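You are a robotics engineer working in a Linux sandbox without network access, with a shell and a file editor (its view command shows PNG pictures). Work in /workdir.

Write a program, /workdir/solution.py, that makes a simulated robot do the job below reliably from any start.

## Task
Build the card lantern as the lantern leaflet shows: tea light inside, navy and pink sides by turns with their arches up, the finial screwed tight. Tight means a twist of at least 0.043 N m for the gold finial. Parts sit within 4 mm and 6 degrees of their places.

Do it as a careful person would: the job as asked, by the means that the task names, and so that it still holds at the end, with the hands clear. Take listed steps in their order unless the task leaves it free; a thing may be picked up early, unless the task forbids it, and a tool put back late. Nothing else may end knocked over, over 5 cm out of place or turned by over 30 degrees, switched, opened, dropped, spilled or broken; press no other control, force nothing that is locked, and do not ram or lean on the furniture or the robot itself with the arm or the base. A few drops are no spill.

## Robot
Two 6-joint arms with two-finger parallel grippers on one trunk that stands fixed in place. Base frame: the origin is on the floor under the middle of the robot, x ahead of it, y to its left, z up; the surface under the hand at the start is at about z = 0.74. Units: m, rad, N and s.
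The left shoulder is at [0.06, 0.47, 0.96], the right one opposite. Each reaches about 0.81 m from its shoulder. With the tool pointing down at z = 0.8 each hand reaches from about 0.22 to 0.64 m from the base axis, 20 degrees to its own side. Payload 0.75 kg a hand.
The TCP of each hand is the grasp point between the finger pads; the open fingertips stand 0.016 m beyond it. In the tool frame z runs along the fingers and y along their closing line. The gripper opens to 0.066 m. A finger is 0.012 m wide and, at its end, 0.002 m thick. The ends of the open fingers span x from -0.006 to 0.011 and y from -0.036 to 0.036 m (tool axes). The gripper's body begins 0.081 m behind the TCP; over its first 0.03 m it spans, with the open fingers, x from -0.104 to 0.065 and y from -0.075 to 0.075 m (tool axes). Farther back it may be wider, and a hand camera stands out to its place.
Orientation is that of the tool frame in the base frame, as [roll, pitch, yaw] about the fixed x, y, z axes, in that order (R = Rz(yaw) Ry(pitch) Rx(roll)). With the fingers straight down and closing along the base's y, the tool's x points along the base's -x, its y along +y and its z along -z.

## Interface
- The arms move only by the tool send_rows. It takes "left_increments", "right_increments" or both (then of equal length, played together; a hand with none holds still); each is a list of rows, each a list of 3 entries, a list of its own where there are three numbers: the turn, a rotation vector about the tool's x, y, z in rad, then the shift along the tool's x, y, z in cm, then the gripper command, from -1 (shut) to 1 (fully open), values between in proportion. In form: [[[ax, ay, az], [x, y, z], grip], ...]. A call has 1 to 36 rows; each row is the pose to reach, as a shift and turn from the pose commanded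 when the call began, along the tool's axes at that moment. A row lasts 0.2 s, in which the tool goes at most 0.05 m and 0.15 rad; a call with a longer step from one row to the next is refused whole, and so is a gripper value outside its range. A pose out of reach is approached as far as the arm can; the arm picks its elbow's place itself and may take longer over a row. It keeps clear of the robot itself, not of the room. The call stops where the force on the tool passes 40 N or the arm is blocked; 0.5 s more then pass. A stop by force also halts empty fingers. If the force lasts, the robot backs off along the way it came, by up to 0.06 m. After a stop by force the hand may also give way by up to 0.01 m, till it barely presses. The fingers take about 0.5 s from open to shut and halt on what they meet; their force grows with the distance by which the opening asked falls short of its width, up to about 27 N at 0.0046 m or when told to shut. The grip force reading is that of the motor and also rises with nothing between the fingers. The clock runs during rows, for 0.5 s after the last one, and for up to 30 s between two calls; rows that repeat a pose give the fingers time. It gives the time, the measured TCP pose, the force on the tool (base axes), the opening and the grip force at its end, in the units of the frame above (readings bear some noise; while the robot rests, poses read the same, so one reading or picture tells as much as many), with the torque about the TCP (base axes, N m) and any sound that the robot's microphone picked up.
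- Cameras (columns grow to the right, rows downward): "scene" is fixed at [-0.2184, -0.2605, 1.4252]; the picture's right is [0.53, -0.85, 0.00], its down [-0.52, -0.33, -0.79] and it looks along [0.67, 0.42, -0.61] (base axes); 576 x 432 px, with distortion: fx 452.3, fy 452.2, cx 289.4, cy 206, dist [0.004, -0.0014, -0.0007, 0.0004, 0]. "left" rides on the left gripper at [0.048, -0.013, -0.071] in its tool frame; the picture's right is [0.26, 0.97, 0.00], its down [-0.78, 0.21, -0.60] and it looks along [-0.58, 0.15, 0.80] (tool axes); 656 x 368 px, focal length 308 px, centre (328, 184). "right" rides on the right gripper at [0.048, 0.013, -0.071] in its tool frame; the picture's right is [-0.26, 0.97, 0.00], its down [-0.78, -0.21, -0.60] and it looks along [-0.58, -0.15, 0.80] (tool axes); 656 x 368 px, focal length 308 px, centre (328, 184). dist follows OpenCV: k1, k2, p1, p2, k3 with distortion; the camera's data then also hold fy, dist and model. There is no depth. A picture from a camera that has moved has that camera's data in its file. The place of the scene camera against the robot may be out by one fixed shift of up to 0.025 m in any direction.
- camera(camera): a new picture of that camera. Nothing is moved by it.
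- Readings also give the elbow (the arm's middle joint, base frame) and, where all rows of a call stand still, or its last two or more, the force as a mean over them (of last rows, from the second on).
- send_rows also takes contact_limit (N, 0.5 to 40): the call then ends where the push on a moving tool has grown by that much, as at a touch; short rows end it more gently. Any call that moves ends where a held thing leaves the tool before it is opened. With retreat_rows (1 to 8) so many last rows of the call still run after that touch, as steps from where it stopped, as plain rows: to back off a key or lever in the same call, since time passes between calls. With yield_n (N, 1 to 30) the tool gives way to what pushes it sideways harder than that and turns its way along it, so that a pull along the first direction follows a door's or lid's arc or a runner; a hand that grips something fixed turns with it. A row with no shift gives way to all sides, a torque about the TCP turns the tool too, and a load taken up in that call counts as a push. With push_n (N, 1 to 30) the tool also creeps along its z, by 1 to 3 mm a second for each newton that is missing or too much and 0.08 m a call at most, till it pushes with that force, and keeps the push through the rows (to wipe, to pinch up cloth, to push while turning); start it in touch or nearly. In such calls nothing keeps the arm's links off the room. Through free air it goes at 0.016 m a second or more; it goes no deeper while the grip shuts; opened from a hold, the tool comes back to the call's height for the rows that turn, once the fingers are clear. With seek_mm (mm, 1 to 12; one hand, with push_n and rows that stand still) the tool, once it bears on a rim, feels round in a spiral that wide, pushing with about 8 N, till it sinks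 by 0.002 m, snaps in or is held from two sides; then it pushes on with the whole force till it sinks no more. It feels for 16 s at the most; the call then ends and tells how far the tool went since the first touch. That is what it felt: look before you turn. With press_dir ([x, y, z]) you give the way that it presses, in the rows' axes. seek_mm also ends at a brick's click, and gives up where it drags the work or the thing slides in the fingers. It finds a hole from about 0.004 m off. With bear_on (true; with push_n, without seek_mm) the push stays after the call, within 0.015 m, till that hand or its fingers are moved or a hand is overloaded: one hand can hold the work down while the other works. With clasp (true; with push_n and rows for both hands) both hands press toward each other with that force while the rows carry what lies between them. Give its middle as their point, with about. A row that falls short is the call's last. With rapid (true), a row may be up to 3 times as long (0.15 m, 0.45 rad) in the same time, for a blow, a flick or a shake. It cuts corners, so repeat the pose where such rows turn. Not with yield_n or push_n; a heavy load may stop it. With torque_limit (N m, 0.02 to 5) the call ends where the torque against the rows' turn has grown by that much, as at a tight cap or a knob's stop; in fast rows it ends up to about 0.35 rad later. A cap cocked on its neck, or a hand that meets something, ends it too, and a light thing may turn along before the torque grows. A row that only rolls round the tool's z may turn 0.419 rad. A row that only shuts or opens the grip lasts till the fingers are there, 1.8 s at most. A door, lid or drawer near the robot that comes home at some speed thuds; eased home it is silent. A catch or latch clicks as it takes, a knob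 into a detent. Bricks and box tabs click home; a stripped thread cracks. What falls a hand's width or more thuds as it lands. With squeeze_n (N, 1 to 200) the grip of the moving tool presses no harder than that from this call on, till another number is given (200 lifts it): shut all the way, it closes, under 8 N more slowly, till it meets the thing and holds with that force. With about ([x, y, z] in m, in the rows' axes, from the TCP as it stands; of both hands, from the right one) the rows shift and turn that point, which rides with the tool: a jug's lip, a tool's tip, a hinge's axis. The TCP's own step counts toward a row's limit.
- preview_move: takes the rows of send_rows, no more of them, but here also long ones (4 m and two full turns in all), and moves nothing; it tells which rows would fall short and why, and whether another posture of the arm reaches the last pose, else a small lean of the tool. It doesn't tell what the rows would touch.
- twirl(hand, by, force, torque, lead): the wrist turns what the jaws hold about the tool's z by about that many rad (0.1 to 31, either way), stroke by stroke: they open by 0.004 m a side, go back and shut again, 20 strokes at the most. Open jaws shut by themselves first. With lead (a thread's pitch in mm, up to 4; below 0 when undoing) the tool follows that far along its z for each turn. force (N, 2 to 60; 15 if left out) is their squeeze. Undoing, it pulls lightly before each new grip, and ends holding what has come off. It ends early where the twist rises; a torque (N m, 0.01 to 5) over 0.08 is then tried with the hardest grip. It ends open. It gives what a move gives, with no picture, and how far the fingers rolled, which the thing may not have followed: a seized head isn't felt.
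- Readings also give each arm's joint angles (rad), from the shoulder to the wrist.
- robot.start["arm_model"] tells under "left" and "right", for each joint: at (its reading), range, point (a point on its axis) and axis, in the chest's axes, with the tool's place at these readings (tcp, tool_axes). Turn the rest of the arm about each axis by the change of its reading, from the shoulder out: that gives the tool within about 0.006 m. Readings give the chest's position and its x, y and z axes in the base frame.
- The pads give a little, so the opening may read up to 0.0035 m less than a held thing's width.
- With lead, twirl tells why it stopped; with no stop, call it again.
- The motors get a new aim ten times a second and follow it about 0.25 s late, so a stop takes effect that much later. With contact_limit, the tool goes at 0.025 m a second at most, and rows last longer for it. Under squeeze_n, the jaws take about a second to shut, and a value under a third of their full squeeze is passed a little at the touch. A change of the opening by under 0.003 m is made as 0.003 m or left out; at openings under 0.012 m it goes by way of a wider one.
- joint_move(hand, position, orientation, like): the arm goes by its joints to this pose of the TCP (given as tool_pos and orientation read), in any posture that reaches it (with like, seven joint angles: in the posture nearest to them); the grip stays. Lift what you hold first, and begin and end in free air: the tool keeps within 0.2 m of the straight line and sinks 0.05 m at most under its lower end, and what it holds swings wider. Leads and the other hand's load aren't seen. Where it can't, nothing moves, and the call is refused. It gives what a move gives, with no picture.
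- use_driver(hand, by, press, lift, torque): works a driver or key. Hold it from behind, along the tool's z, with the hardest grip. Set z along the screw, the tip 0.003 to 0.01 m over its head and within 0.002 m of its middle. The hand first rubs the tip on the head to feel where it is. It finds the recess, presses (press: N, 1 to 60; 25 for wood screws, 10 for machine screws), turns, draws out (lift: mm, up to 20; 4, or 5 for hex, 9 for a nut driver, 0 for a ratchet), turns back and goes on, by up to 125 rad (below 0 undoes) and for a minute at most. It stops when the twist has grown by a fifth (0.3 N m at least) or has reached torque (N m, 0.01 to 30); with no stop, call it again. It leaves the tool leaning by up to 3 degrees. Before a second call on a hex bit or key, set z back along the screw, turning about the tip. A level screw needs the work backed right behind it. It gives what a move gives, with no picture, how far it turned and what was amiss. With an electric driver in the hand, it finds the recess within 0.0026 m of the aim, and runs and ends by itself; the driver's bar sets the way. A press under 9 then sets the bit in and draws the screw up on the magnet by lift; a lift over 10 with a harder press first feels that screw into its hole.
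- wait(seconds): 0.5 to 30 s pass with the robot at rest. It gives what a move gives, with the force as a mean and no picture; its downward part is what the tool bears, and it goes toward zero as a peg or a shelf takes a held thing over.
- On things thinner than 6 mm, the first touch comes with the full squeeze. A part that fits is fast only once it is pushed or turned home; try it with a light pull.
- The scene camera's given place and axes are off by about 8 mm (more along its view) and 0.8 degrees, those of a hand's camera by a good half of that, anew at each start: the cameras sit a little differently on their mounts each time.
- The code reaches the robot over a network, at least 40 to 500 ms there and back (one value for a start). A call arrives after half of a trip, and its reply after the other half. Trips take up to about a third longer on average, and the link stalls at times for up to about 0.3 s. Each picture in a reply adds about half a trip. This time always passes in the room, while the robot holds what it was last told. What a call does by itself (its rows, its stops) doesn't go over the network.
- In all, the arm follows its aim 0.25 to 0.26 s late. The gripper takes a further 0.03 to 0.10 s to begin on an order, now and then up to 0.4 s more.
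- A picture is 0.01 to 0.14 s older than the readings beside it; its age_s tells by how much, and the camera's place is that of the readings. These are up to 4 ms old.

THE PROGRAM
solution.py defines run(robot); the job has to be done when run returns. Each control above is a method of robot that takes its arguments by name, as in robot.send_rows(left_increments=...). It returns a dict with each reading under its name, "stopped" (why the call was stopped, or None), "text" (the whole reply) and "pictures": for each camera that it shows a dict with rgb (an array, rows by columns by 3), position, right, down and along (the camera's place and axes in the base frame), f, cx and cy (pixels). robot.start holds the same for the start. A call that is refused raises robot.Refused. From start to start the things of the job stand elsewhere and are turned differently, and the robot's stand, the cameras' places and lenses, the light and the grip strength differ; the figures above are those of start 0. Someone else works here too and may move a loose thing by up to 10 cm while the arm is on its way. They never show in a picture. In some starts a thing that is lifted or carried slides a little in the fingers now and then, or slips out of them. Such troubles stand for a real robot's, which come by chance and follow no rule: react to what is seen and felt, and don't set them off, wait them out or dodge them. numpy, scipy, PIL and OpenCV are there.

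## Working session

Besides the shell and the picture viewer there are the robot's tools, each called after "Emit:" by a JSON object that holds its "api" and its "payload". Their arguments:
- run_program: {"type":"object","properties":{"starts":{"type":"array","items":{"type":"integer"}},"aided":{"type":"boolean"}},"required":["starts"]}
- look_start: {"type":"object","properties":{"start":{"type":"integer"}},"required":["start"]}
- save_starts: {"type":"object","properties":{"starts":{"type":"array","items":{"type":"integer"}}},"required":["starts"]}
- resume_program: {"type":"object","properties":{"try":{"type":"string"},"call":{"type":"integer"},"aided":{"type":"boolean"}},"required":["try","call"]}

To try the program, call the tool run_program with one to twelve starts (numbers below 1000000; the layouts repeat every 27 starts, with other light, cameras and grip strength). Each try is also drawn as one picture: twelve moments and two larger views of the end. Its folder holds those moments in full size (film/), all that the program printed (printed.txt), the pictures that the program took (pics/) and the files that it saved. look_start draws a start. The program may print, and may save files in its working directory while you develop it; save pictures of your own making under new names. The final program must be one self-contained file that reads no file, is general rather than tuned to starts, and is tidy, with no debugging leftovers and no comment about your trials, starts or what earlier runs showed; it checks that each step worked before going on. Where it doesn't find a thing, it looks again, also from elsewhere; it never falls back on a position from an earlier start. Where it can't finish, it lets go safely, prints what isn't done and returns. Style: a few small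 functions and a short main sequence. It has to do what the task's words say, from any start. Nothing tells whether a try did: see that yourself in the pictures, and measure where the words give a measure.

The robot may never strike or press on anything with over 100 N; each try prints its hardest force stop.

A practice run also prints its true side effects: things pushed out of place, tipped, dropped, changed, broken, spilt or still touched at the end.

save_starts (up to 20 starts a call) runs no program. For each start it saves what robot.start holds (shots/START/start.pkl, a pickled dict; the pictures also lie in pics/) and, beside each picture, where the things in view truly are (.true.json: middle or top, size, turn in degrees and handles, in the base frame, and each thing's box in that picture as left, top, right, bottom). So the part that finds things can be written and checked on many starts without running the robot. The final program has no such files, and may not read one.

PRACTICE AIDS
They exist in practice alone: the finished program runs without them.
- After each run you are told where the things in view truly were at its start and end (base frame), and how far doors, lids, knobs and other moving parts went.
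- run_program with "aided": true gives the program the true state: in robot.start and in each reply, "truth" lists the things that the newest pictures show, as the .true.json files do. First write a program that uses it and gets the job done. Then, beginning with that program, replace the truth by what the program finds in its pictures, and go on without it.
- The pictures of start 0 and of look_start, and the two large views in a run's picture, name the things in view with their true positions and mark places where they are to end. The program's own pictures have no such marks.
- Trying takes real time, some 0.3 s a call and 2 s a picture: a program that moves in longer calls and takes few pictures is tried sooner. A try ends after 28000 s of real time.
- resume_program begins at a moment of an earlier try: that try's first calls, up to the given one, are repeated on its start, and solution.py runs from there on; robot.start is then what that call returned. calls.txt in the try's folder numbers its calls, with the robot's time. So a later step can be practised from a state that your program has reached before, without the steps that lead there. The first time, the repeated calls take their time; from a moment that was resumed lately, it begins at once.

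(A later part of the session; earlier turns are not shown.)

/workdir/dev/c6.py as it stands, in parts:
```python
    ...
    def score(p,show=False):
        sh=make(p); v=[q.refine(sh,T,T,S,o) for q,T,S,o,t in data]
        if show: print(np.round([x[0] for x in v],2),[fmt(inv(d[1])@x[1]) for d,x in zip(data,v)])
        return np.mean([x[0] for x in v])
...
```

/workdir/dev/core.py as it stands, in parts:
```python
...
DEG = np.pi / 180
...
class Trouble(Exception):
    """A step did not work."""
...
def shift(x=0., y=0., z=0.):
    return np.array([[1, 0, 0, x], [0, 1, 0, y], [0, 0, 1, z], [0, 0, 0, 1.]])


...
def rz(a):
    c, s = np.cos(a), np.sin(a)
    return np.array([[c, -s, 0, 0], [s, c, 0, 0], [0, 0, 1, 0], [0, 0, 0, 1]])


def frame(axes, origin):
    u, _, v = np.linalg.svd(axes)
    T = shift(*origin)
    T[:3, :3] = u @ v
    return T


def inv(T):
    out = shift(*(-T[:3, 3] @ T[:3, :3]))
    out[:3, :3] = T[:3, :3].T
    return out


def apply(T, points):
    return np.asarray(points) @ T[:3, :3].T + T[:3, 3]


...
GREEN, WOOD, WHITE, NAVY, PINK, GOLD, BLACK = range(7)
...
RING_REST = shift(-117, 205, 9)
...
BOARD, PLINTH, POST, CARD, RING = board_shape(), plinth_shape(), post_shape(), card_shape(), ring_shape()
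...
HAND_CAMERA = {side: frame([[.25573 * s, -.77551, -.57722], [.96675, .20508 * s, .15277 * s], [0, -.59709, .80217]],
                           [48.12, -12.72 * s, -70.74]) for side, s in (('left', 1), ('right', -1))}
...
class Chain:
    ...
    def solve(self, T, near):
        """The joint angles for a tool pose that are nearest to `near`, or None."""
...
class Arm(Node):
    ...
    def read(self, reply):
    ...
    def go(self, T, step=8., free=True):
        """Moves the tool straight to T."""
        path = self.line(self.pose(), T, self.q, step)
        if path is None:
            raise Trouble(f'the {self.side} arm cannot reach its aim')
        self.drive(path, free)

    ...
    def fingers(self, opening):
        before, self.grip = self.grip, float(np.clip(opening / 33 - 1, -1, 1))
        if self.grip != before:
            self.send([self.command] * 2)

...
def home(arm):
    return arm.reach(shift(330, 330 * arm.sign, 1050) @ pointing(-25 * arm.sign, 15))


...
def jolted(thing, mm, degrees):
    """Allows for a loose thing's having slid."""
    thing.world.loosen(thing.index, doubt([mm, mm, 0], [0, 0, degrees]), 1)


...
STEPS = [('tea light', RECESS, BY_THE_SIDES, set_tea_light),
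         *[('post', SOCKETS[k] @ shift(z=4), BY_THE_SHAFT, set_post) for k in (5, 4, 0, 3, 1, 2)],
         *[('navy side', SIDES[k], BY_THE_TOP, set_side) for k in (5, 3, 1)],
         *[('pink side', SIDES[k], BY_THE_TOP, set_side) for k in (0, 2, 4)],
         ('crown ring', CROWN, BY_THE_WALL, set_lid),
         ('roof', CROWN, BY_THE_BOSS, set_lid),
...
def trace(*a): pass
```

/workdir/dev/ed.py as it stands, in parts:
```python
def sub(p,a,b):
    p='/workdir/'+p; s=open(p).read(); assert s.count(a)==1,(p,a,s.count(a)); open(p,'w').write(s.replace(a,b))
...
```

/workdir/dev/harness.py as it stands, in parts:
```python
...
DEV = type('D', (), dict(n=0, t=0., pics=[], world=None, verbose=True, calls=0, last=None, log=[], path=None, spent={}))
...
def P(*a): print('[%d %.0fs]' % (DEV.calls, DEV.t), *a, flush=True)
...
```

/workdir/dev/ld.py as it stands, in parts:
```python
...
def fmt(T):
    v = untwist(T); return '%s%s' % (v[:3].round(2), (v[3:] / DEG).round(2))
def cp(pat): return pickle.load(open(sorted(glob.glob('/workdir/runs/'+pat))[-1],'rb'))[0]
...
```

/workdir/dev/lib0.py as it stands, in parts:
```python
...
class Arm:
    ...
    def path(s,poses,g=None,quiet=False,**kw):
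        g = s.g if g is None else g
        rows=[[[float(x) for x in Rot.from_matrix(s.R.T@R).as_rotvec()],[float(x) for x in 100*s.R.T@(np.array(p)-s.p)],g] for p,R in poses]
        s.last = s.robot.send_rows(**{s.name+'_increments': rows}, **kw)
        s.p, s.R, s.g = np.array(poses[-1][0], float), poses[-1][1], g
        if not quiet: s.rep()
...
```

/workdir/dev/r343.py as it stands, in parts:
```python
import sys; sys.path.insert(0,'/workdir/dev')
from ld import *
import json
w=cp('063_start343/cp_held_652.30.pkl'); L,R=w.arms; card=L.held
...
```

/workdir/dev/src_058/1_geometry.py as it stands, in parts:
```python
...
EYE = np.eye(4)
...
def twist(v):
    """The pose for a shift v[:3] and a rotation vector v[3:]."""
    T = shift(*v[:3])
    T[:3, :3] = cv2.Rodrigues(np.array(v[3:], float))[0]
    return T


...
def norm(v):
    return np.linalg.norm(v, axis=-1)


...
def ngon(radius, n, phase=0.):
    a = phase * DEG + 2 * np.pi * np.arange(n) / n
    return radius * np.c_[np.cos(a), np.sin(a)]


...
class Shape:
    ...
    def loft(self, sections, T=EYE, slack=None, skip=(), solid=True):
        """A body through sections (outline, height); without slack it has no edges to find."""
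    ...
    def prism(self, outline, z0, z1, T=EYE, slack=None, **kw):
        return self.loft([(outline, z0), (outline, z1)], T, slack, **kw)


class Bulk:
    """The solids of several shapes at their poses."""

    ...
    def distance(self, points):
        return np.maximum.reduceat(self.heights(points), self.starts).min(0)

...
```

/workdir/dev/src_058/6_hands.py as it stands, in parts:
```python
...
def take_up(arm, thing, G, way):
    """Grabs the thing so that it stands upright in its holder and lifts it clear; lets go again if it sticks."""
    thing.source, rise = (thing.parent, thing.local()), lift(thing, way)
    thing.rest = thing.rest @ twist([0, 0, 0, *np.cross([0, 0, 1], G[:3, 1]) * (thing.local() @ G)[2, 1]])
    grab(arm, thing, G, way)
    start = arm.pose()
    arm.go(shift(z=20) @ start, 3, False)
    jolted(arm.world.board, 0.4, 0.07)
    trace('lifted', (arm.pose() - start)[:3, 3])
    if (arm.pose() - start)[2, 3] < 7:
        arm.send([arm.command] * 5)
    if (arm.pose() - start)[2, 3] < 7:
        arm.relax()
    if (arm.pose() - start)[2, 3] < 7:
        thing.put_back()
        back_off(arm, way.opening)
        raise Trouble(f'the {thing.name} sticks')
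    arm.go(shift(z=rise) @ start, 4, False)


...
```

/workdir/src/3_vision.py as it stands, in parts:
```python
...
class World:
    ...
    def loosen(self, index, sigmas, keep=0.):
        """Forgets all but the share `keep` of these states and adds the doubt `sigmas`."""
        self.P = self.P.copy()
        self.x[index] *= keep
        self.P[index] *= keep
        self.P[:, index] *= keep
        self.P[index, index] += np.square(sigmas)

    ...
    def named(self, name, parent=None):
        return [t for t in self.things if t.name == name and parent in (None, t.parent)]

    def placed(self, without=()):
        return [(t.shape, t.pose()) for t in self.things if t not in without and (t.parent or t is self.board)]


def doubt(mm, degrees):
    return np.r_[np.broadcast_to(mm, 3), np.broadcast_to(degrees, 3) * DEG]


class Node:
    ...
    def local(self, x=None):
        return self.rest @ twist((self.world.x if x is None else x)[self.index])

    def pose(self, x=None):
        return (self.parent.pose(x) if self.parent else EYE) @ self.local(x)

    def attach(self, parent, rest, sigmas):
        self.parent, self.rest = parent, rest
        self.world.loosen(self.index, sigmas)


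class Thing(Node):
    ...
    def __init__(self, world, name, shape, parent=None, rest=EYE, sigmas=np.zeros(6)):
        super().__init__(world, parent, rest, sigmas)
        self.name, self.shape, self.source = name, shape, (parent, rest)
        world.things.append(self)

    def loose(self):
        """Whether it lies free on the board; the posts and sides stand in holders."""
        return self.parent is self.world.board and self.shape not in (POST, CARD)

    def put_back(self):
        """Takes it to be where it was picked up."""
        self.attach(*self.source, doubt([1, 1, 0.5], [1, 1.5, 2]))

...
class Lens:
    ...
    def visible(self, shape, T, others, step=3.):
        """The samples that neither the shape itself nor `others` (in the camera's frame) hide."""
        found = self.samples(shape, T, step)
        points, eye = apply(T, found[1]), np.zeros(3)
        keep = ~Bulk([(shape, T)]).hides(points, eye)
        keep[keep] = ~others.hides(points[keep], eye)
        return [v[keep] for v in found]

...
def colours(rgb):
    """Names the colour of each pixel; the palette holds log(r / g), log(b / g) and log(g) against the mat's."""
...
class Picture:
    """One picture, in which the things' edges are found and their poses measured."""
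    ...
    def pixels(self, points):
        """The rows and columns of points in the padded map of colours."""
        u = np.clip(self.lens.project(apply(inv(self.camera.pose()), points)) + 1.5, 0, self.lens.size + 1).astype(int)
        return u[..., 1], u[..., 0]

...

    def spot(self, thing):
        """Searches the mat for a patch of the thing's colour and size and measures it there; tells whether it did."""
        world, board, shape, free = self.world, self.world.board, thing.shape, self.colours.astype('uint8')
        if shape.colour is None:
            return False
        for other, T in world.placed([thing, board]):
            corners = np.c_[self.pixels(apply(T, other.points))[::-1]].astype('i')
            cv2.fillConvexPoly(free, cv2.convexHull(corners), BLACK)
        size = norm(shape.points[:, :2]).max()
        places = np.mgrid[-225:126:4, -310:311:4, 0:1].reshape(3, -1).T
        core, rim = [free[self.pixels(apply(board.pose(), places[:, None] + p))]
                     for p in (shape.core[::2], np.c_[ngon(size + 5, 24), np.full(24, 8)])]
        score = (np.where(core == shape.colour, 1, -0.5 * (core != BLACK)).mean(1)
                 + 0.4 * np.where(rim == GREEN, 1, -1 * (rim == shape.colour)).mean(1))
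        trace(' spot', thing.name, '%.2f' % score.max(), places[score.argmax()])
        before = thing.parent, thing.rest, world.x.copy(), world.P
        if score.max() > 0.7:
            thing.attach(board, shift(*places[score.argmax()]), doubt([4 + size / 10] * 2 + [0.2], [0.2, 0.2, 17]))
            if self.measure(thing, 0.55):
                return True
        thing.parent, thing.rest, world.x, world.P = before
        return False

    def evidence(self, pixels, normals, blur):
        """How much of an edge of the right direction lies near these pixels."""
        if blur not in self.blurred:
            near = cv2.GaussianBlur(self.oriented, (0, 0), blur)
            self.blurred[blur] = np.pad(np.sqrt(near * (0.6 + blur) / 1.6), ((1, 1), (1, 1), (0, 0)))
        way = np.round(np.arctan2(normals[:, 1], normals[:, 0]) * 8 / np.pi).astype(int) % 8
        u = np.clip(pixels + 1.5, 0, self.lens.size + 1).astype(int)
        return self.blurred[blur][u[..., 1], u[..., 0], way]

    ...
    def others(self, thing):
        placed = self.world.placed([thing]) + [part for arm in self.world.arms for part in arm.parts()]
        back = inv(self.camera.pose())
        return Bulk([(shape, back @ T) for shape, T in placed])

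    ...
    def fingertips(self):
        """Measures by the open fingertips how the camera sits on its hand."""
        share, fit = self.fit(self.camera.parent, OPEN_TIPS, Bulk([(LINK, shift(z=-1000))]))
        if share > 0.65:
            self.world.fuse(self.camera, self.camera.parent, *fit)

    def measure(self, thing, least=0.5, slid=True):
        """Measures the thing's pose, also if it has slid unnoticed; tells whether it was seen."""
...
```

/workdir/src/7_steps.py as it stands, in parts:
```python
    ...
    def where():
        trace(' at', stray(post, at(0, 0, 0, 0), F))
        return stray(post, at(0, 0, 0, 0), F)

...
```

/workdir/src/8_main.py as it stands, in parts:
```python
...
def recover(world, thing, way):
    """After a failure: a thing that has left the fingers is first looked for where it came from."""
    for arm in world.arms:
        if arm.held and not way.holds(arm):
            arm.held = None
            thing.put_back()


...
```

View /workdir/dev/a.png

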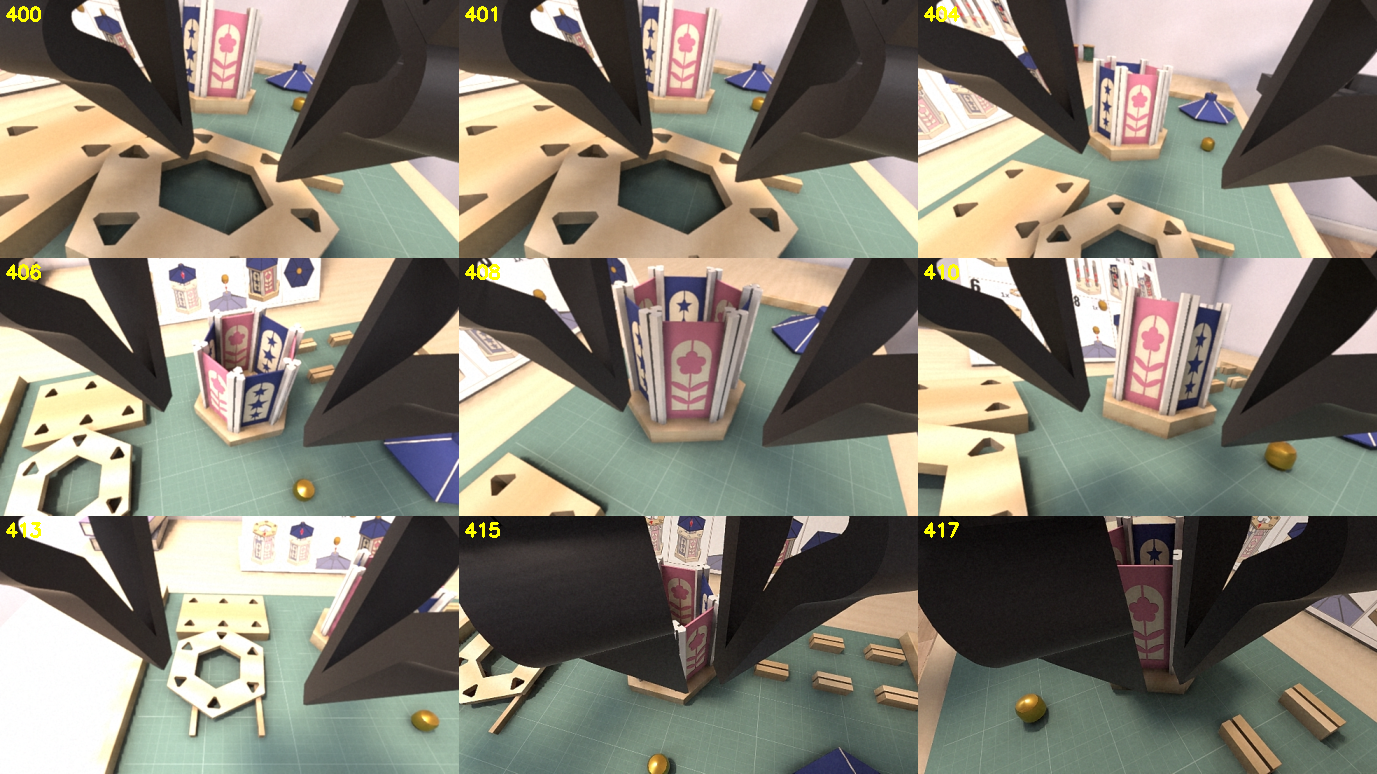

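```bash
cd /workdir && cat runs/04[0-5]*/printed.txt runs/05[348]*/printed.txt | grep -a "Once more" | sed 's/.*Once more/Once more/' | cut -c1-110 | sort | uniq -c | sort -rn; grep -al "ring does not" runs/04[0-5]*/printed.txt; grep -ah "PLAN.*ring" runs/04[0-5]*/printed.txt | cut -d']' -f2- | cut -c1-120 | awk '{$2="";print}' | sort | uniq -c | sort -rn | head
```

```text
     19 Once more, since the crown ring does not go home.
     17 Once more, since the post does not go into its socket.
      9 Once more, since the navy side does not sit at its place.
      9 Once more, since the navy side does not go into its grooves.
      7 Once more, since there is no way to take the pink side.
      7 Once more, since the crown ring is nowhere to be seen.
      6 Once more, since it was let go on purpose.
      5 Once more, since the post is nowhere to be seen.
      4 Once more, since there is no way to take the navy side.
      4 Once more, since the plinth has been moved.
      4 Once more, since the pink side sticks.
      4 Once more, since the pink side is nowhere to be seen.
      4 Once more, since the pink side does not go into its grooves.
      3 Once more, since the pink side does not sit at its place.
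      2 Once more, since the roof does not go home.
      2 Once more, since the pink side is not between the fingers.
      1 Once more, since the tea light does not go into the recess.
      1 Once more, since the right arm stopped: stopped in row 7 (right hand): the held thing left the tool; the comma
      1 Once more, since the right arm stopped: stopped in row 4 (right hand): the force on the tool passed its limit 
      1 Once more, since the left arm stopped: stopped in row 9 (left hand): the held thing left the tool; the command
      1 Once more, since the finial does not take the thread.
      1 Once more, since the crown ring does not sit at its place.
runs/040_start1/printed.txt
runs/040_start4/printed.txt
runs/040_start6/printed.txt
runs/042_start106/printed.txt
runs/042_start18/printed.txt
runs/044_start205/printed.txt
runs/045_start210/printed.txt
     10 PLAN  crown ring left [44. -4. 15.] az 30 tilt 20 -> left [44. -4. 15.] az -90 tilt 20
      7 PLAN  crown ring left [44. 5. 15.] az -90 tilt 30 -> left [44. 5. 15.] az -30 tilt 30
      4 PLAN  crown ring left [44. 5. 15.] az -91 tilt 30 -> left [44. 5. 15.] az -30 tilt 30
      4 PLAN  crown ring left [44. -4. 15.] az 29 tilt 20 -> left [44. -4. 15.] az -90 tilt 20
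      4 PLAN  crown ring left [44. -4. 15.] az -91 tilt 20 -> left [44. -4. 15.] az -90 tilt 20
      3 PLAN  crown ring left [44. -4. 15.] az 31 tilt 20 -> left [44. -4. 15.] az -90 tilt 20
      2 PLAN  crown ring right [44. -5. 15.] az 31 tilt 30 -> right [44. -5. 15.] az 30 tilt 30
      2 PLAN  crown ring left [44. 6. 15.] az -90 tilt 40 -> left [44. 6. 15.] az -30 tilt 40
      2 PLAN  crown ring left [44. -4. 15.] az -90 tilt 20 -> left [44. -4. 15.] az -90 tilt 20
      1 PLAN  crown ring right [44. 4. 15.] az 90 tilt 16 -> right [44. 4. 15.] az 90 tilt 20
```

```bash
cd /workdir && for r in 040_start4 042_start106 045_start210; do echo == $r; awk '/PLAN.*crown/{c=1} c' runs/$r/printed.txt | grep -aE "PLAN|lid|Once|grab|fit . crown" | cut -c1-130 | head -19; done
```

```text
== 040_start4
[309 717s] PLAN 1.3 crown ring left [44. -6. 15.] az -91 tilt 40 -> left [44. -6. 15.] az -90 tilt 40
[312 727s]   fit l crown ring 0.96 m0 [-0.48 -0.24 -0.11][-0.03  0.01 -0.18]
[317 733s] grab crown ring 28.299999999999997
[323 759s]   fit r crown ring 0.93 m0 [-0.29  0.36 -0.03][ 0.05  0.45 -0.01]
[325 762s]   fit r crown ring 0.89 m3 [-0.32 -0.01  0.3 ][ 0.   -0.03 -0.04]
[325 762s]  lid [ 1.18 -0.43 11.92 -0.06 -0.28  0.15] [-0.09  0.22  0.25][-0.28 -0.05  0.27]
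[329 766s]   fit r crown ring 0.90 m1 [0.01 0.07 0.03][-0.63  0.06 -0.16]
[329 766s]  lid [ 0.11  3.21  6.83  0.13  0.19 -0.67] [-0.23  0.21  0.22][-0.23  0.57  0.43]
[331 770s]   fit r crown ring 0.90 m0 [0.05 0.16 0.03][-0.08 -0.04 -0.  ]
[331 770s]  lid [ 0.46  0.16  6.58 -0.24  0.05  0.31] [-0.39  0.18  0.25][-0.21  0.65  0.42]
[333 774s]   fit r crown ring 0.88 m4 [-0.15 -0.42  0.28][-1.25  0.1  -0.06]
[333 774s]  lid [ 0.32 -0.54  6.2  -1.43  0.15 -0.11] [-0.47  0.27 -0.01][-0.25  1.89  0.52]
[335 778s]   fit r crown ring 0.65 m25 [ 0.18 -0.5  -0.05][-4.21  0.06  0.2 ]
[335 778s]   fit r crown ring 0.85 m2 [ 0.32 -0.32  0.04][-4.49  0.07  0.12]
[335 778s]  lid [ 0.74  0.74  4.99 -4.47  0.16 -0.41] [-1.43  0.01  0.34][-0.4   6.38  0.47]
Once more, since the crown ring does not go home.
[339 783s]   fit r crown ring 0.93 m1 [ 0.23  0.29 -0.27][ 0.04 -0.08 -0.02]
[341 786s]   fit r crown ring 0.88 m1 [-0.17  0.26 -0.09][ 0.09 -0.05 -0.07]
[341 786s]  lid [ 0.01 -1.05 14.5   0.08 -0.43 -0.27] [-1.47  0.07  0.8 ][-0.27  6.25  0.45]
== 042_start106
[343 897s] PLAN 0.8 crown ring left [44. -4. 15.] az 29 tilt 20 -> left [44. -4. 15.] az -90 tilt 20
[346 906s]   fit l crown ring 0.95 m0 [0.38 0.15 0.13][-0.04  0.06  0.14]
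[348 911s] grab crown ring 28.299999999999997
[353 927s]   fit r crown ring 0.89 m0 [ 0.18 -0.22 -0.43][-0.12 -0.    0.2 ]
[355 930s]   fit r crown ring 0.84 m11 [-0.47  0.64 -0.63][ 0.21 -0.01 -0.13]
[355 930s]  lid [ 0.39 -0.75 13.77  0.21 -0.12  0.41] [-0.04  0.2   0.81][ 0.01 -0.07 -0.08]
[359 936s]   fit r crown ring 0.90 m3 [-0.11 -0.14  0.56][0.01 0.15 0.14]
[359 936s]  lid [ 0.7   0.41  6.31  0.06 -0.03 -0.3 ] [-0.16  0.23  0.41][-0.19 -0.06 -0.16]
[361 940s]   fit r crown ring 0.87 m2 [ 0.3   0.09 -0.23][-0.14 -0.08 -0.05]
[361 940s]  lid [-0.43  1.06  6.49 -0.07  0.03  0.06] [-0.18  0.03  0.52][-0.12  0.1  -0.15]
[363 945s]   fit r crown ring 0.81 m26 [0.14 0.19 0.84][ 3.54  0.25 -0.01]
[363 945s]  lid [0.79 1.51 5.4  3.63 0.02 0.27] [ 0.24 -0.15 -0.01][-0.36 -3.44 -0.04]
Once more, since the crown ring does not go home.
[367 951s]   fit r crown ring 0.89 m1 [-0.27 -0.14  0.43][-0.3   0.07 -0.09]
[369 954s]   fit r crown ring 0.88 m3 [-0.22  0.13 -0.4 ][ 0.25 -0.    0.03]
[369 954s]  lid [ 1.08 -0.03 14.21  0.33  0.02 -0.14] [0.35 0.01 0.02][-0.4  -3.38  0.02]
[373 960s]   fit r crown ring 0.84 m3 [ 0.5   0.16 -0.16][-0.13 -0.07 -0.09]
[373 960s]  lid [ 0.83 -1.1   2.5  -0.31 -0.47  0.03] [ 0.26 -0.27  0.12][-0.32 -3.25  0.08]
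[378 968s]   fit r crown ring 0.83 m0 [ 0.19 -0.09 -0.17][ 0.01 -0.21 -0.17]
== 045_start210
[341 776s] PLAN 0.8 crown ring left [44. -4. 15.] az 30 tilt 20 -> left [44. -4. 15.] az -90 tilt 20
[344 783s]   fit l crown ring 0.97 m0 [ 0.24  0.13 -0.  ][-0.05 -0.05  0.07]
[347 788s] grab crown ring 28.8
[352 802s]   fit r crown ring 0.87 m0 [-0.01 -0.16  0.22][-0.08  0.12 -0.07]
[354 805s]   fit r crown ring 0.88 m4 [-0.17 -0.13  0.53][-0.16  0.04 -0.01]
[354 805s]  lid [-0.97 -0.55 15.36 -0.12  0.01 -0.12] [ 0.03  0.08 -0.6 ][-0.06  0.22  0.1 ]
[358 810s]   fit r crown ring 0.90 m3 [ 0.04 -0.07 -0.33][-0.95 -0.15  0.19]
[358 810s]  lid [-0.88 -0.81  6.69 -0.55  0.05  0.49] [-0.14  0.08 -0.41][ 0.01  1.18 -0.11]
[360 814s]   fit r crown ring 0.89 m2 [-0.1  -0.13 -0.03][-0.88 -0.03 -0.18]
[360 814s]  lid [ 0.16  0.3   6.65 -0.73  0.05 -0.09] [-0.14  0.14 -0.49][0.1  2.06 0.03]
[362 818s]   fit r crown ring 0.83 m39 [ 0.11 -0.84  0.12][-5.7   0.39  0.03]
[362 818s]  lid [-0.02 -1.15  4.67 -5.55  0.62  0.08] [-0.56  0.01 -0.3 ][-0.28  7.75  0.12]
Once more, since the crown ring does not go home.
[366 822s]   fit r crown ring 0.85 m1 [-0.13  0.79  0.27][0.28 0.09 0.03]
[368 825s]   fit r crown ring 0.89 m1 [ 0.07  0.47 -0.08][-0.04 -0.07  0.03]
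[368 825s]  lid [-0.43  0.51 16.45  0.28  0.18 -0.1 ] [-1.63  0.02 -0.02][-0.29  7.53  0.07]
[372 830s]   fit r crown ring 0.90 m2 [ 0.15 -0.4   0.28][-0.27  0.12  0.01]
[372 830s]  lid [-1.19 -0.26  6.39 -0.3   0.67 -0.23] [-1.44 -0.08 -0.2 ][-0.4   7.79  0.12]
[374 834s]   fit r crown ring 0.87 m22 [-0.25 -0.29  1.01][-0.77  0.88  0.12]
```

```bash
cd /workdir && python - <<'E'
import sys; sys.path.insert(0,'dev')
from ed import sub
sub('src/3_vision.py','''        if score.max() > 0.7:
            thing.attach(board, shift(*places[score.argmax()]), doubt([4 + size / 10] * 2 + [0.2], [0.2, 0.2, 17]))
            if self.measure(thing, 0.55):
                return True
''','''        for height, tilt in ((0.2, 0.2), (size / 8, 4)) if score.max() > 0.7 else ():
            thing.attach(board, shift(*places[score.argmax()] + [0, 0, height]),
                         doubt([4 + size / 10, 4 + size / 10, height], [tilt, tilt, 17]))
            if self.measure(thing, 0.55):
                return True
''')
E
python mk.py; cat > dev/r325.py <<'E'
import sys; sys.path.insert(0,'/workdir/dev')
from ld import *
import json, copy
w=cp('063_start5001/cp_pinkside_7*.pkl'); L,R=w.arms
def load(w,n):
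    L=w.arms[0]
    f='/workdir/runs/058_start325/pics/%03d_left'%n; d=json.load(open(f+'.json')); d['rgb']=cv2.imread(f+'.png')[:,:,::-1]
    C=frame(np.transpose([d[a] for a in ('right','down','along')]),1000*np.array(d['position']))
    L.q=L.chain.solve(C@inv(HAND_CAMERA['left']),np.array([0,0,0,0,1,0])); L.opening=42 if n<402 else 66
    return Picture(L.camera,d)
w.loosen(L.offset,np.array([1.5, 1.5, 1.5, 3.5, 2, 2])*DEG); w.loosen(L.flex,[1]*4); w.loosen(L.camera.index,doubt([3,3,6],.5)); jolted(w.plinth,4,3); jolted(w.board,10,1)
R.q=home(R)
for n in (406,408,410,413,404,406):
    p=load(w,n); p.fingertips(); print(n,p.measure(w.plinth),p.measure(w.board),end='; ')
print()
core.trace=lambda k,*a: print('   fit',getattr(a[1],'name',''),'%.2f'%a[2]) if k=='fit' else print(k,*a)
ims=[]
for n in (400,404,406,413):
    v=pickle.loads(pickle.dumps(w)); ring=v.named('crown ring')[0]; ring.attach(v.board,RING_REST,doubt(1,1))
    p=load(v,n); p.measure(v.board); ok=p.spot(ring); print(n,ok,fmt(ring.local()),apply(ring.pose(),[0,0,3.5]))
    im=p.rgb.astype('uint8')[:,:,::-1].copy()
    for u in p.lens.visible(ring.shape,inv(p.camera.pose())@ring.pose(),p.others(ring),4.)[2]: cv2.circle(im,(int(u[0]+.5),int(u[1]+.5)),1,(0,0,255),-1)
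    lab=np.array([[0,160,0],[60,140,200],[255,255,255],[120,0,0],[180,100,255],[0,220,255],[0,0,0]],'uint8')[p.colours[1:-1,1:-1]]
    ims.append(np.hstack([im[::-1,::-1],lab[::-1,::-1]]))
cv2.imwrite('dev/a.png',cv2.resize(np.vstack(ims),None,fx=.75,fy=.75,interpolation=cv2.INTER_AREA))
E
python - <<'E'
import re
s=open('/workdir/dev/r325.py').read().replace("from ld import *","from ld import *\nShape.__reduce__=lambda s:(getattr,(core,next(k for k,v in vars(core).items() if v is s)))")
s=s.replace("v=pickle.loads(pickle.dumps(w))","v=copy.deepcopy(w,{id(x):x for x in vars(core).values()})")
s=s.replace("Shape.__reduce__=lambda s:(getattr,(core,next(k for k,v in vars(core).items() if v is s)))\n","")
open('/workdir/dev/r325.py','w').write(s)
E
python dev/r325.py
```

```text
406 True True; 408 True False; 410 True False; 413 True False; 404 False False; 406 True True; 
   fit board 0.36
 spot crown ring 0.76 [-57 222   0]
   fit crown ring 0.28
   fit crown ring 0.28
   fit crown ring 0.30
   fit crown ring 0.32
400 False [-117.  205.    9.][0. 0. 0.] [388.32 157.61 761.64]
   fit board 0.42
 spot crown ring 0.97 [ 47 202   0]
   fit crown ring 0.32
   fit crown ring 0.32
   fit crown ring 0.66
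   fit crown ring 0.63
404 True [ 60.34 182.51  -0.68][5.86 4.66 7.44] [566.2  136.72 751.96]
   fit board 0.55
 spot crown ring 0.62 [ 43 230   0]
406 False [-117.  205.    9.][0. 0. 0.] [388.27 157.73 761.66]
   fit board 0.49
 spot crown ring 0.50 [ 31 182   0]
413 False [-117.  205.    9.][0. 0. 0.] [388.32 157.61 761.64]
```

View /workdir/dev/a.png

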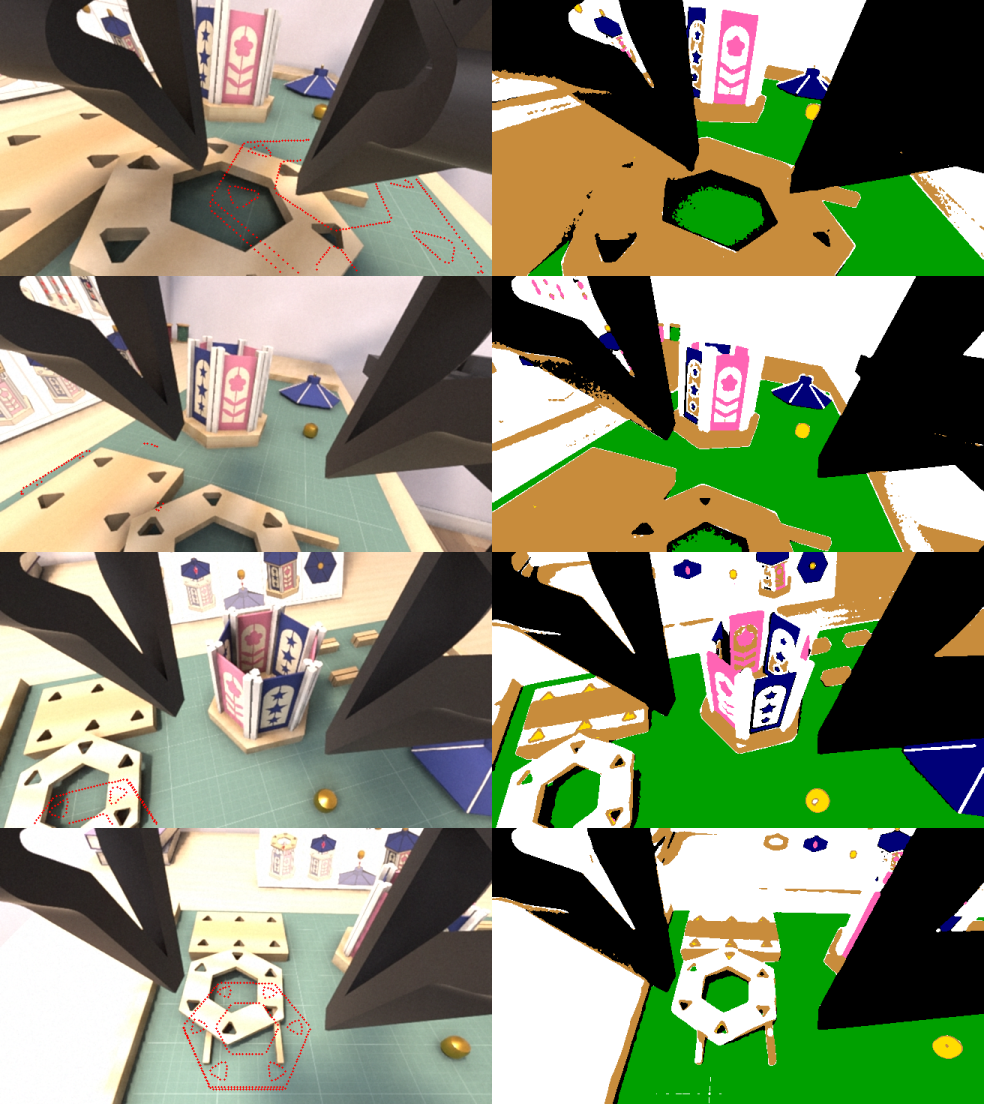

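```bash
cd /workdir && python - <<'E'
import re
p='src/3_vision.py'; s=open(p).read()
a=s.index('    def spot(self, thing):'); b=s.index('    def evidence(')
s=s[:a]+'''    def patch(self, thing, height):
        """The place on the mat that looks most like the thing in colour and size, or None. Lit wood may look white."""
        board, shape, free = self.world.board, thing.shape, self.colours.astype('uint8')
        for other, T in self.world.placed([thing, board]):
            corners = np.c_[self.pixels(apply(T, other.points))[::-1]].astype('i')
            cv2.fillConvexPoly(free, cv2.convexHull(corners), BLACK)
        if shape.colour == WOOD:
            free[free == WHITE] = WOOD
        places = np.mgrid[-225:126:4, -310:311:4, height:height + 0.5].reshape(3, -1).T
        places = places[Bulk([(BOARD, EYE)]).distance(places) > shape.radius() / 2]
        core, rim = [free[self.pixels(apply(board.pose(), places[:, None] + p))]
                     for p in (shape.core[::2], np.c_[ngon(shape.radius() + 5, 24), np.full(24, 8)])]
        score = (np.where(core == shape.colour, 1, -0.5 * (core != BLACK)).mean(1)
                 + 0.4 * np.where(rim == GREEN, 1, -1 * (rim == shape.colour)).mean(1))
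        trace(' spot', thing.name, '%.2f' % score.max(), places[score.argmax()])
        return places[score.argmax()] if score.max() > 0.7 else None

    def spot(self, thing):
        """Searches the mat for the thing, which may lie askew after a fall; tells whether it was measured there."""
        world, size = self.world, thing.shape.radius()
        if thing.shape.colour is None:
            return False
        before = thing.parent, thing.rest, world.x.copy(), world.P
        for height, tilt in [(0, 0.2), (size / 6, 4)][:1 + thing.fell]:
            place = self.patch(thing, height)
            if place is not None:
                thing.attach(world.board, shift(*place), doubt([4 + size / 10] * 2 + [0.2 + height / 2], [tilt, tilt, 17]))
                if self.measure(thing, 0.55):
                    return True
        thing.parent, thing.rest, world.x, world.P = before
        return False

'''+s[b:]
open(p,'w').write(s)
import sys; sys.path.insert(0,'dev')
from ed import sub
sub('src/3_vision.py',"self.name, self.shape, self.source = name, shape, (parent, rest)","self.name, self.shape, self.source, self.fell = name, shape, (parent, rest), False")
sub('src/1_geometry.py','''        return self.loft([(outline, z0), (outline, z1)], T, slack, **kw)
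''','''        return self.loft([(outline, z0), (outline, z1)], T, slack, **kw)

    def radius(self):
        return norm(self.points[:, :2]).max()
''')
sub('src/8_main.py','''            arm.held = None
            thing.put_back()''','''            arm.held, thing.fell = None, True
            thing.put_back()''')
sub('src/6_hands.py','''    thing.rest = thing.rest @ twist([0, 0, 0, *np.cross([0, 0, 1], G[:3, 1]) * (thing.local() @ G)[2, 1]])
''','''    if not thing.loose():
        thing.rest = thing.rest @ twist([0, 0, 0, *np.cross([0, 0, 1], G[:3, 1]) * (thing.local() @ G)[2, 1]])
''')
sub('dev/r325.py',"ring.attach(v.board,RING_REST,doubt(1,1))","ring.attach(v.board,RING_REST,doubt(1,1)); ring.fell=True")
sub('dev/r325.py',"for n in (406,408,410,413,404,406):\n    p=load(w,n); p.fingertips();","for n in (406,413,408,410,404,406,413):\n    p=load(w,n); p.fingertips(); jolted(w.board,2,.3); jolted(w.plinth,2,2);")
E
python mk.py; python dev/r325.py
```

```text
406 True False; 413 True True; 408 False True; 410 True True; 404 True True; 406 True True; 413 True True; 
   fit board 0.53
 spot crown ring 0.72 [-65. 202.   0.]
   fit crown ring 0.33
   fit crown ring 0.27
 spot crown ring 0.80 [-61.   214.    11.33]
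   fit crown ring 0.30
   fit crown ring 0.92
400 True [-62.84 219.11  12.93][-0.19 -4.54 26.34] [436.87 178.17 765.8 ]
   fit board 0.76
 spot crown ring 0.51 [-57. 198.   0.]
 spot crown ring 0.52 [-221.   -274.     11.33]
404 False [-117.  205.    9.][0. 0. 0.] [382.84 164.24 762.25]
   fit board 0.69
 spot crown ring 0.66 [-61. 222.   0.]
 spot crown ring 0.70 [ 123.   -218.     11.33]
   fit crown ring 0.34
   fit crown ring 0.31
406 False [-117.  205.    9.][0. 0. 0.] [384.   163.08 762.  ]
   fit board 0.80
 spot crown ring 1.00 [-61. 214.   0.]
   fit crown ring 0.26
   fit crown ring 0.25
 spot crown ring 0.99 [-65.   214.    11.33]
   fit crown ring 0.42
   fit crown ring 0.43
413 False [-117.  205.    9.][0. 0. 0.] [382.81 163.32 761.82]
```

View /workdir/dev/a.png

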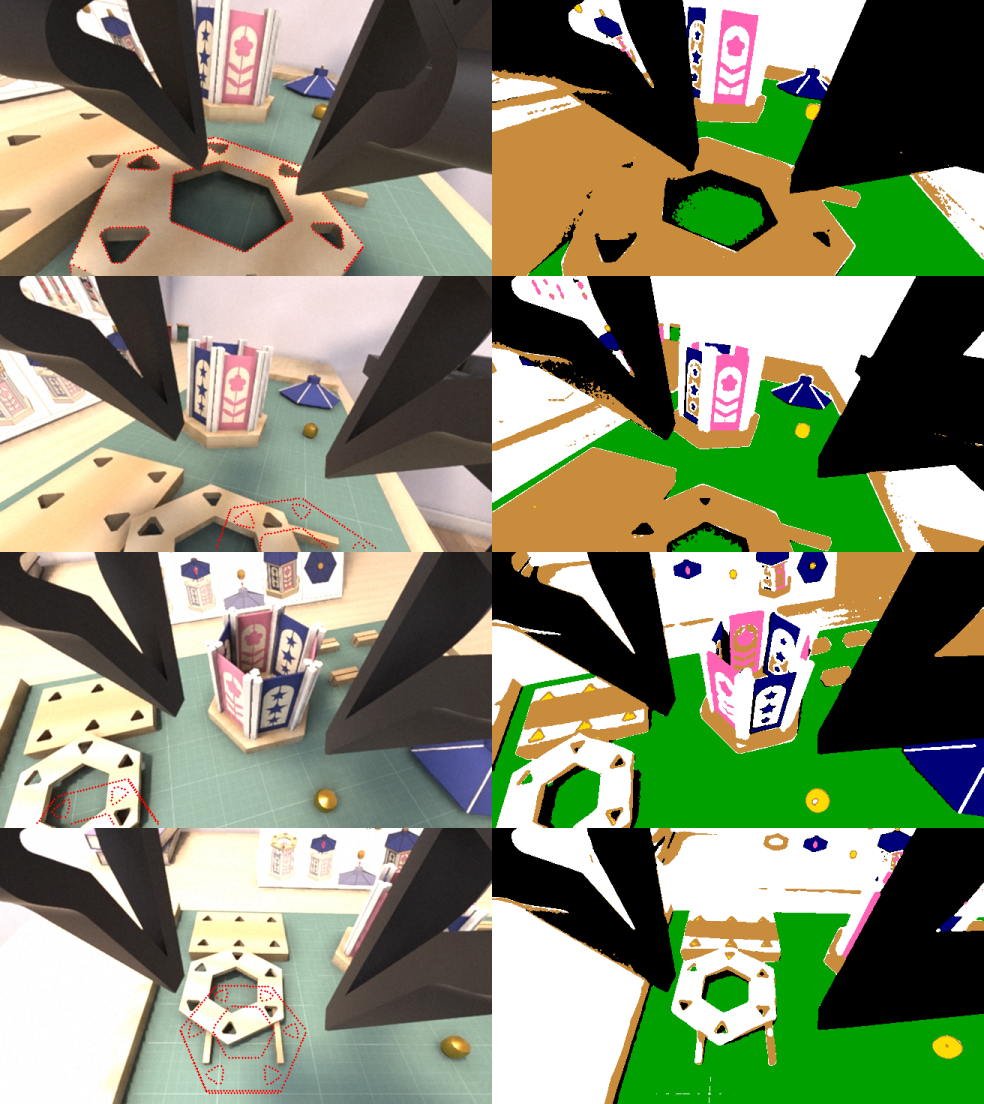

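```bash
cd /workdir && python - <<'E'
import sys; sys.path.insert(0,'dev')
from ed import sub
sub('src/3_vision.py','''        for height, tilt in [(0, 0.2), (size / 6, 4)][:1 + thing.fell]:
            place = self.patch(thing, height)
            if place is not None:
                thing.attach(world.board, shift(*place), doubt([4 + size / 10] * 2 + [0.2 + height / 2], [tilt, tilt, 17]))
''','''        for height, tilt, yaw in [(0, 0.2, 0), (size / 6, 4, 0), (size / 6, 4, 30)][:3 if thing.fell else 1]:
            place = self.patch(thing, height)
            if place is not None:
                thing.attach(world.board, shift(*place) @ rz(yaw * DEG),
                             doubt([4 + size / 10, 4 + size / 10, 0.2 + height / 2], [tilt, tilt, 17]))
''')
E
python mk.py; python dev/r325.py | grep -v "^ "; cat > dev/drop2.py <<'E'
_set_lid = set_lid
DROPPED = []
def set_lid2(arm, goal):
    thing = arm.held
    if thing.name not in DROPPED:
        DROPPED.append(thing.name)
        rng = np.random.default_rng(int(DEV.t))
        d = [rng.uniform(20, 60), rng.uniform(-25, 25), rng.uniform(0, 25)] if thing.shape is RING else [rng.uniform(0, 50), rng.uniform(0, 30), 20]
        P('INJECT drop', thing.name, np.round(d))
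        arm.go(shift(*d) @ arm.pose() @ rz(rng.uniform(-.3, .3)), 10)
        arm.fingers(50); arm.fingers(0)
        raise Trouble('it was let go on purpose')
    return _set_lid(arm, goal)
STEPS[:] = [(*s[:3], set_lid2) if s[3] is _set_lid else s for s in STEPS]
ONLY = 2
E
python mk.py dev/drop2.py; grep -a "CHECKPOINT pink" runs/063_start*/printed.txt | cut -c1-70
```

```text
406 True False; 413 True True; 408 False True; 410 True True; 404 True True; 406 True True; 413 True True; 
400 True [-62.84 219.11  12.93][-0.19 -4.54 26.34] [436.87 178.17 765.8 ]
404 False [-117.  205.    9.][0. 0. 0.] [382.84 164.24 762.25]
406 False [-117.  205.    9.][0. 0. 0.] [384.   163.08 762.  ]
413 False [-117.  205.    9.][0. 0. 0.] [382.81 163.32 761.82]
runs/063_start337/printed.txt:[263 647s] CHECKPOINT pink side wall 820
runs/063_start337/printed.txt:[285 706s] CHECKPOINT pink side wall 929
runs/063_start337/printed.txt:[309 766s] CHECKPOINT pink side wall 103
runs/063_start343/printed.txt:[285 701s] CHECKPOINT pink side wall 894
runs/063_start343/printed.txt:[311 766s] CHECKPOINT pink side wall 101
runs/063_start343/printed.txt:[347 870s] CHECKPOINT pink side wall 116
runs/063_start5001/printed.txt:[273 664s] CHECKPOINT pink side wall 82
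runs/063_start5001/printed.txt:[295 720s] CHECKPOINT pink side wall 92
runs/063_start5001/printed.txt:[317 777s] CHECKPOINT pink side wall 10
```

```bash
cd /workdir && cat >> dev/r325.py <<'E'
for n in (406,413):
  for sd in (doubt(2,1),doubt([6,6,4],[3,3,8]),doubt([11,11,6],[4,4,17])):
    v=copy.deepcopy(w,{id(x):x for x in vars(core).values()}); ring=v.named('crown ring')[0]
    p=load(v,n); p.measure(v.board); ring.attach(v.board,twist([-62.84,219.11,12.93,0,-4.54*DEG,26.34*DEG]),sd); print(n,p.measure(ring,.55,False),fmt(ring.local()))
E
python dev/r325.py | tail -18
```

```text
   fit board 0.69
   fit crown ring 0.65
406 True [-63.02 218.06  11.11][ 0.15 -5.36 26.24]
   fit board 0.69
   fit crown ring 0.64
406 True [-62.87 218.15  11.04][ 0.33 -4.88 26.4 ]
   fit board 0.69
   fit crown ring 0.65
406 True [-63.01 218.11  10.91][ 0.05 -5.73 26.18]
   fit board 0.80
   fit crown ring 0.42
413 False [-62.84 219.11  12.93][ 0.   -4.54 26.34]
   fit board 0.80
   fit crown ring 0.44
413 False [-62.84 219.11  12.93][ 0.   -4.54 26.34]
   fit board 0.80
   fit crown ring 0.44
413 False [-62.84 219.11  12.93][ 0.   -4.54 26.34]
```

```bash
cd /workdir && python - <<'E'
import sys; sys.path.insert(0,'dev')
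from ed import sub
sub('src/3_vision.py','''        for height, tilt, yaw in [(0, 0.2, 0), (size / 6, 4, 0), (size / 6, 4, 30)][:3 if thing.fell else 1]:
            place = self.patch(thing, height)
            if place is not None:
                thing.attach(world.board, shift(*place) @ rz(yaw * DEG),
                             doubt([4 + size / 10, 4 + size / 10, 0.2 + height / 2], [tilt, tilt, 17]))
''','''        for height, tilt, least in [(0, 0.2, 0.7), (size / 6, 4, 0.55)][:2 if thing.fell else 1]:
            place, score = self.patch(thing, height)
            if score > least:
                thing.attach(world.board, shift(*place),
                             doubt([4 + size / 10, 4 + size / 10, 0.2 + height / 2], [tilt, tilt, 17]))
''')
sub('src/3_vision.py',"        return places[score.argmax()] if score.max() > 0.7 else None\n","        return places[score.argmax()], score.max()\n")
sub('src/3_vision.py','''"""The place on the mat that looks most like the thing in colour and size, or None. Lit wood may look white."""''','''"""The place on the mat that is most like the thing in colour and size, and its score. Wood may shine white."""''')
sub('src/3_vision.py',"np.mgrid[-225:126:4, -310:311:4,","np.mgrid[-225:126 - shape.radius():4, -310:311:4,")
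E
python mk.py; python dev/r325.py | grep -v "^ " | head -5; python mk.py dev/drop2.py
```

```text
406 True False; 413 True True; 408 False True; 410 True True; 404 True True; 406 True True; 413 True True; 
400 True [-62.84 219.11  12.93][-0.19 -4.54 26.34] [436.87 178.17 765.8 ]
404 False [-117.  205.    9.][0. 0. 0.] [382.84 164.24 762.25]
406 True [-63.27 217.8   11.66][-0.21 -5.17 25.97] [437.31 176.24 764.6 ]
413 False [-117.  205.    9.][0. 0. 0.] [382.81 163.32 761.82]
```

Emit:
{"api": "resume_program", "payload": {"try": "063_start5001", "call": 317}}

```text
start 5001: the program ran to its end; ended at 941 s after 77 calls; force stops 0; side effects: none; picture: runs/064_start5001/film.png
truly, at the start (base frame, m): grooved post middle [0.518, 0.121, 0.81], turned -60.0 degrees; grooved post middle [0.518, 0.173, 0.81], turned -60.0 degrees; grooved post middle [0.518, 0.225, 0.81], turned -60.0 degrees; grooved post middle [0.576, 0.121, 0.81], turned -60.0 degrees; grooved post middle [0.576, 0.173, 0.81], turned -60.0 degrees; grooved post middle [0.576, 0.225, 0.81], turned -60.0 degrees; navy star side middle [0.514, -0.17, 0.8], turned -90.0 degrees; pink flower side middle [0.514, -0.246, 0.8], turned -90.0 degrees; navy star side middle [0.514, -0.322, 0.8], turned -90.0 degrees; pink flower side middle [0.58, -0.17, 0.8], turned -90.0 degrees; navy star side middle [0.58, -0.246, 0.8], turned -90.0 degrees; pink flower side middle [0.58, -0.322, 0.8], turned -90.0 degrees; battery tea light middle [0.365, 0.002, 0.768], turned -90.0 degrees; crown ring middle [0.385, 0.165, 0.762], turned -90.0 degrees; lantern roof middle [0.367, -0.264, 0.78], turned -22.0 degrees; gold finial middle [0.407, -0.06, 0.761], turned 28.0 degrees
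truly, at the end (base frame, m): grooved post middle [0.554, -0.008, 0.815], turned -89.0 degrees; grooved post middle [0.462, -0.012, 0.815], turned 31.0 degrees; grooved post middle [0.507, 0.017, 0.815], turned -29.0 degrees; grooved post middle [0.463, -0.062, 0.815], turned -29.0 degrees; navy star side middle [0.464, -0.037, 0.818], turned -89.0 degrees; pink flower side middle [0.486, 0.002, 0.818], turned -149.0 degrees; navy star side middle [0.531, 0.003, 0.818], turned -29.0 degrees; crown ring middle [0.51, -0.036, 0.871], turned 151.0 degrees; lantern roof middle [0.511, -0.037, 0.899], turned 31.0 degrees; gold finial middle [0.407, -0.06, 0.761], turned 28.0 degrees; lantern plinth middle [0.509, -0.036, 0.759], turned -89.0 degrees; lantern project board middle [0.457, -0.04, 0.754], turned -90.0 degrees; lantern leaflet middle [0.83, 0.01, 0.873], turned -95.0 degrees
                                                                                                                                                                                                                                                                                                                                                                                                                                                                                                                                                                                                                                                                                                                                                                                                                                                                                                                                                                                                                                                                                                                                                                                                                                                                                                                                                                                                                                                                                                                                                            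                                                                                                                                                                                                                                                                                                                                                                                                                                                                                                                                                                                                                                                                                                                                                                                                                                                                                                                                                                                                                        
[394 940s] END
```

```bash
cd /workdir && grep -aE "INJECT|PLAN|spot|Once|grab|VERIFY|reply|fit . (crown|roof)" runs/064_start5001/printed.txt | cut -c1-130 | head -50
```

```text
[317 777s] PLAN 1.3 crown ring left [44.  5. 15.] az -90 tilt 30 -> left [44.  5. 15.] az -30 tilt 30
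[320 783s]   fit l crown ring 0.98 m0 [ 0.23 -0.11 -0.11][-0.05 -0.01 -0.11]
[323 788s] grab crown ring 28.400000000000002
[325 791s] INJECT drop crown ring [ 56. -10.   6.]
Once more, since it was let go on purpose.
[328 796s] PLAN 1.3 crown ring left [44.  5. 15.] az -90 tilt 30 -> left [44.  5. 15.] az -30 tilt 30
[331 800s]   fit l crown ring 0.39 m2 [-1.1  -0.5   0.17][-0.28  0.71  1.07]
[331 800s]   fit l crown ring 0.42 m24 [-11.82 -19.07   1.42][-0.11  4.17  0.33]
[332 800s]  spot crown ring 0.65 [-65. 174.   0.]
[332 800s]  spot crown ring 0.87 [-57.   182.    11.33]
[332 800s]   fit l crown ring 0.97 m2 [-3.45  3.5   1.93][-2.47 -4.45 10.05]
[332 800s] PLAN 1.1 crown ring left [44. -6. 15.] az 35 tilt 42 -> left [44. -6. 15.] az -90 tilt 40
[335 820s]   fit l crown ring 0.94 m1 [-0.36  0.33  0.02][ 0.01 -0.    0.08]
[339 826s] grab crown ring 28.6
[345 847s]   fit r crown ring 0.85 m1 [-0.75 -0.22  0.32][0.26 0.91 0.32]
[347 850s]   fit r crown ring 0.83 m4 [ 0.08  0.06 -0.67][ 0.1  -0.12 -0.1 ]
[351 855s]   fit r crown ring 0.80 m3 [-0.29 -0.    0.41][-0.01  0.22  0.05]
[356 863s]   fit r crown ring 0.78 m1 [-0.48  1.14  0.08][-0.01 -0.22  0.04]
[356 863s] VERIFY crown ring True [-0.22  0.98  0.13 -0.   -0.22  0.17] [6.77 3.3  0.08][-0.   -0.    0.98]
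[356 863s] PLAN 0.7 roof right [-0. -4. 57.] az -22 tilt 30 -> right [-0. -4. 57.] az 30 tilt 30
[359 872s]   fit r roof 0.75 m2 [-1.04  0.02 -0.26][-0.21  0.14 -0.7 ]
[359 872s]   fit r roof 0.75 m1 [-1.04  0.05 -0.28][-0.21  0.13 -0.72]
[361 877s] grab roof 25.0
[363 880s] INJECT drop roof [ 9.  8. 20.]
Once more, since it was let go on purpose.
[366 886s] PLAN 0.7 roof right [-0. -4. 57.] az -22 tilt 30 -> right [-0. -4. 57.] az 30 tilt 30
[369 888s]   fit r roof 0.35 m51 [-4.57  6.66  1.07][-1.11 -2.76  4.64]
[369 888s]   fit r roof 0.74 m5 [-7.54  8.57  0.55][ 0.25 -0.09  8.97]
[375 898s] grab roof 25.0
[380 916s]   fit r roof 0.65 m0 [-0.45 -0.34 -0.87][-0.15  0.39 -0.09]
[380 916s]   fit r roof 0.65 m0 [-0.45 -0.35 -0.87][-0.15  0.38 -0.07]
[383 923s]   fit l roof 0.81 m1 [-0.47  0.22 -0.31][ 0.08 -0.12  0.18]
[383 923s]   fit l crown ring 0.81 m1 [-0.3   0.76 -0.07][-0.02 -0.14 -0.45]
[385 926s]   fit l roof 0.80 m1 [-0.12  0.19  0.24][ 0.07 -0.04 -0.05]
[385 926s]   fit l crown ring 0.82 m3 [-0.43  1.22 -0.41][-0.01 -0.07 -0.18]
[389 932s]   fit l roof 0.78 m1 [ 0.18 -0.26  0.08][-0.05 -0.08 -0.04]
[389 932s]   fit l crown ring 0.91 m8 [-1.43  2.11  0.23][-0.3  -0.1  -0.14]
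[394 940s]   fit l roof 0.79 m1 [0.33 1.1  0.77][-0.1  -0.05  0.18]
[394 940s]   fit l crown ring 0.83 m2 [-0.98  0.2   0.1 ][ 0.19 -0.13 -0.32]
[394 940s] VERIFY roof True [ 0.31  1.05  0.78 -0.08 -0.05  0.2 ] [7.08 3.44 0.08][-0.   -0.    0.88]
```

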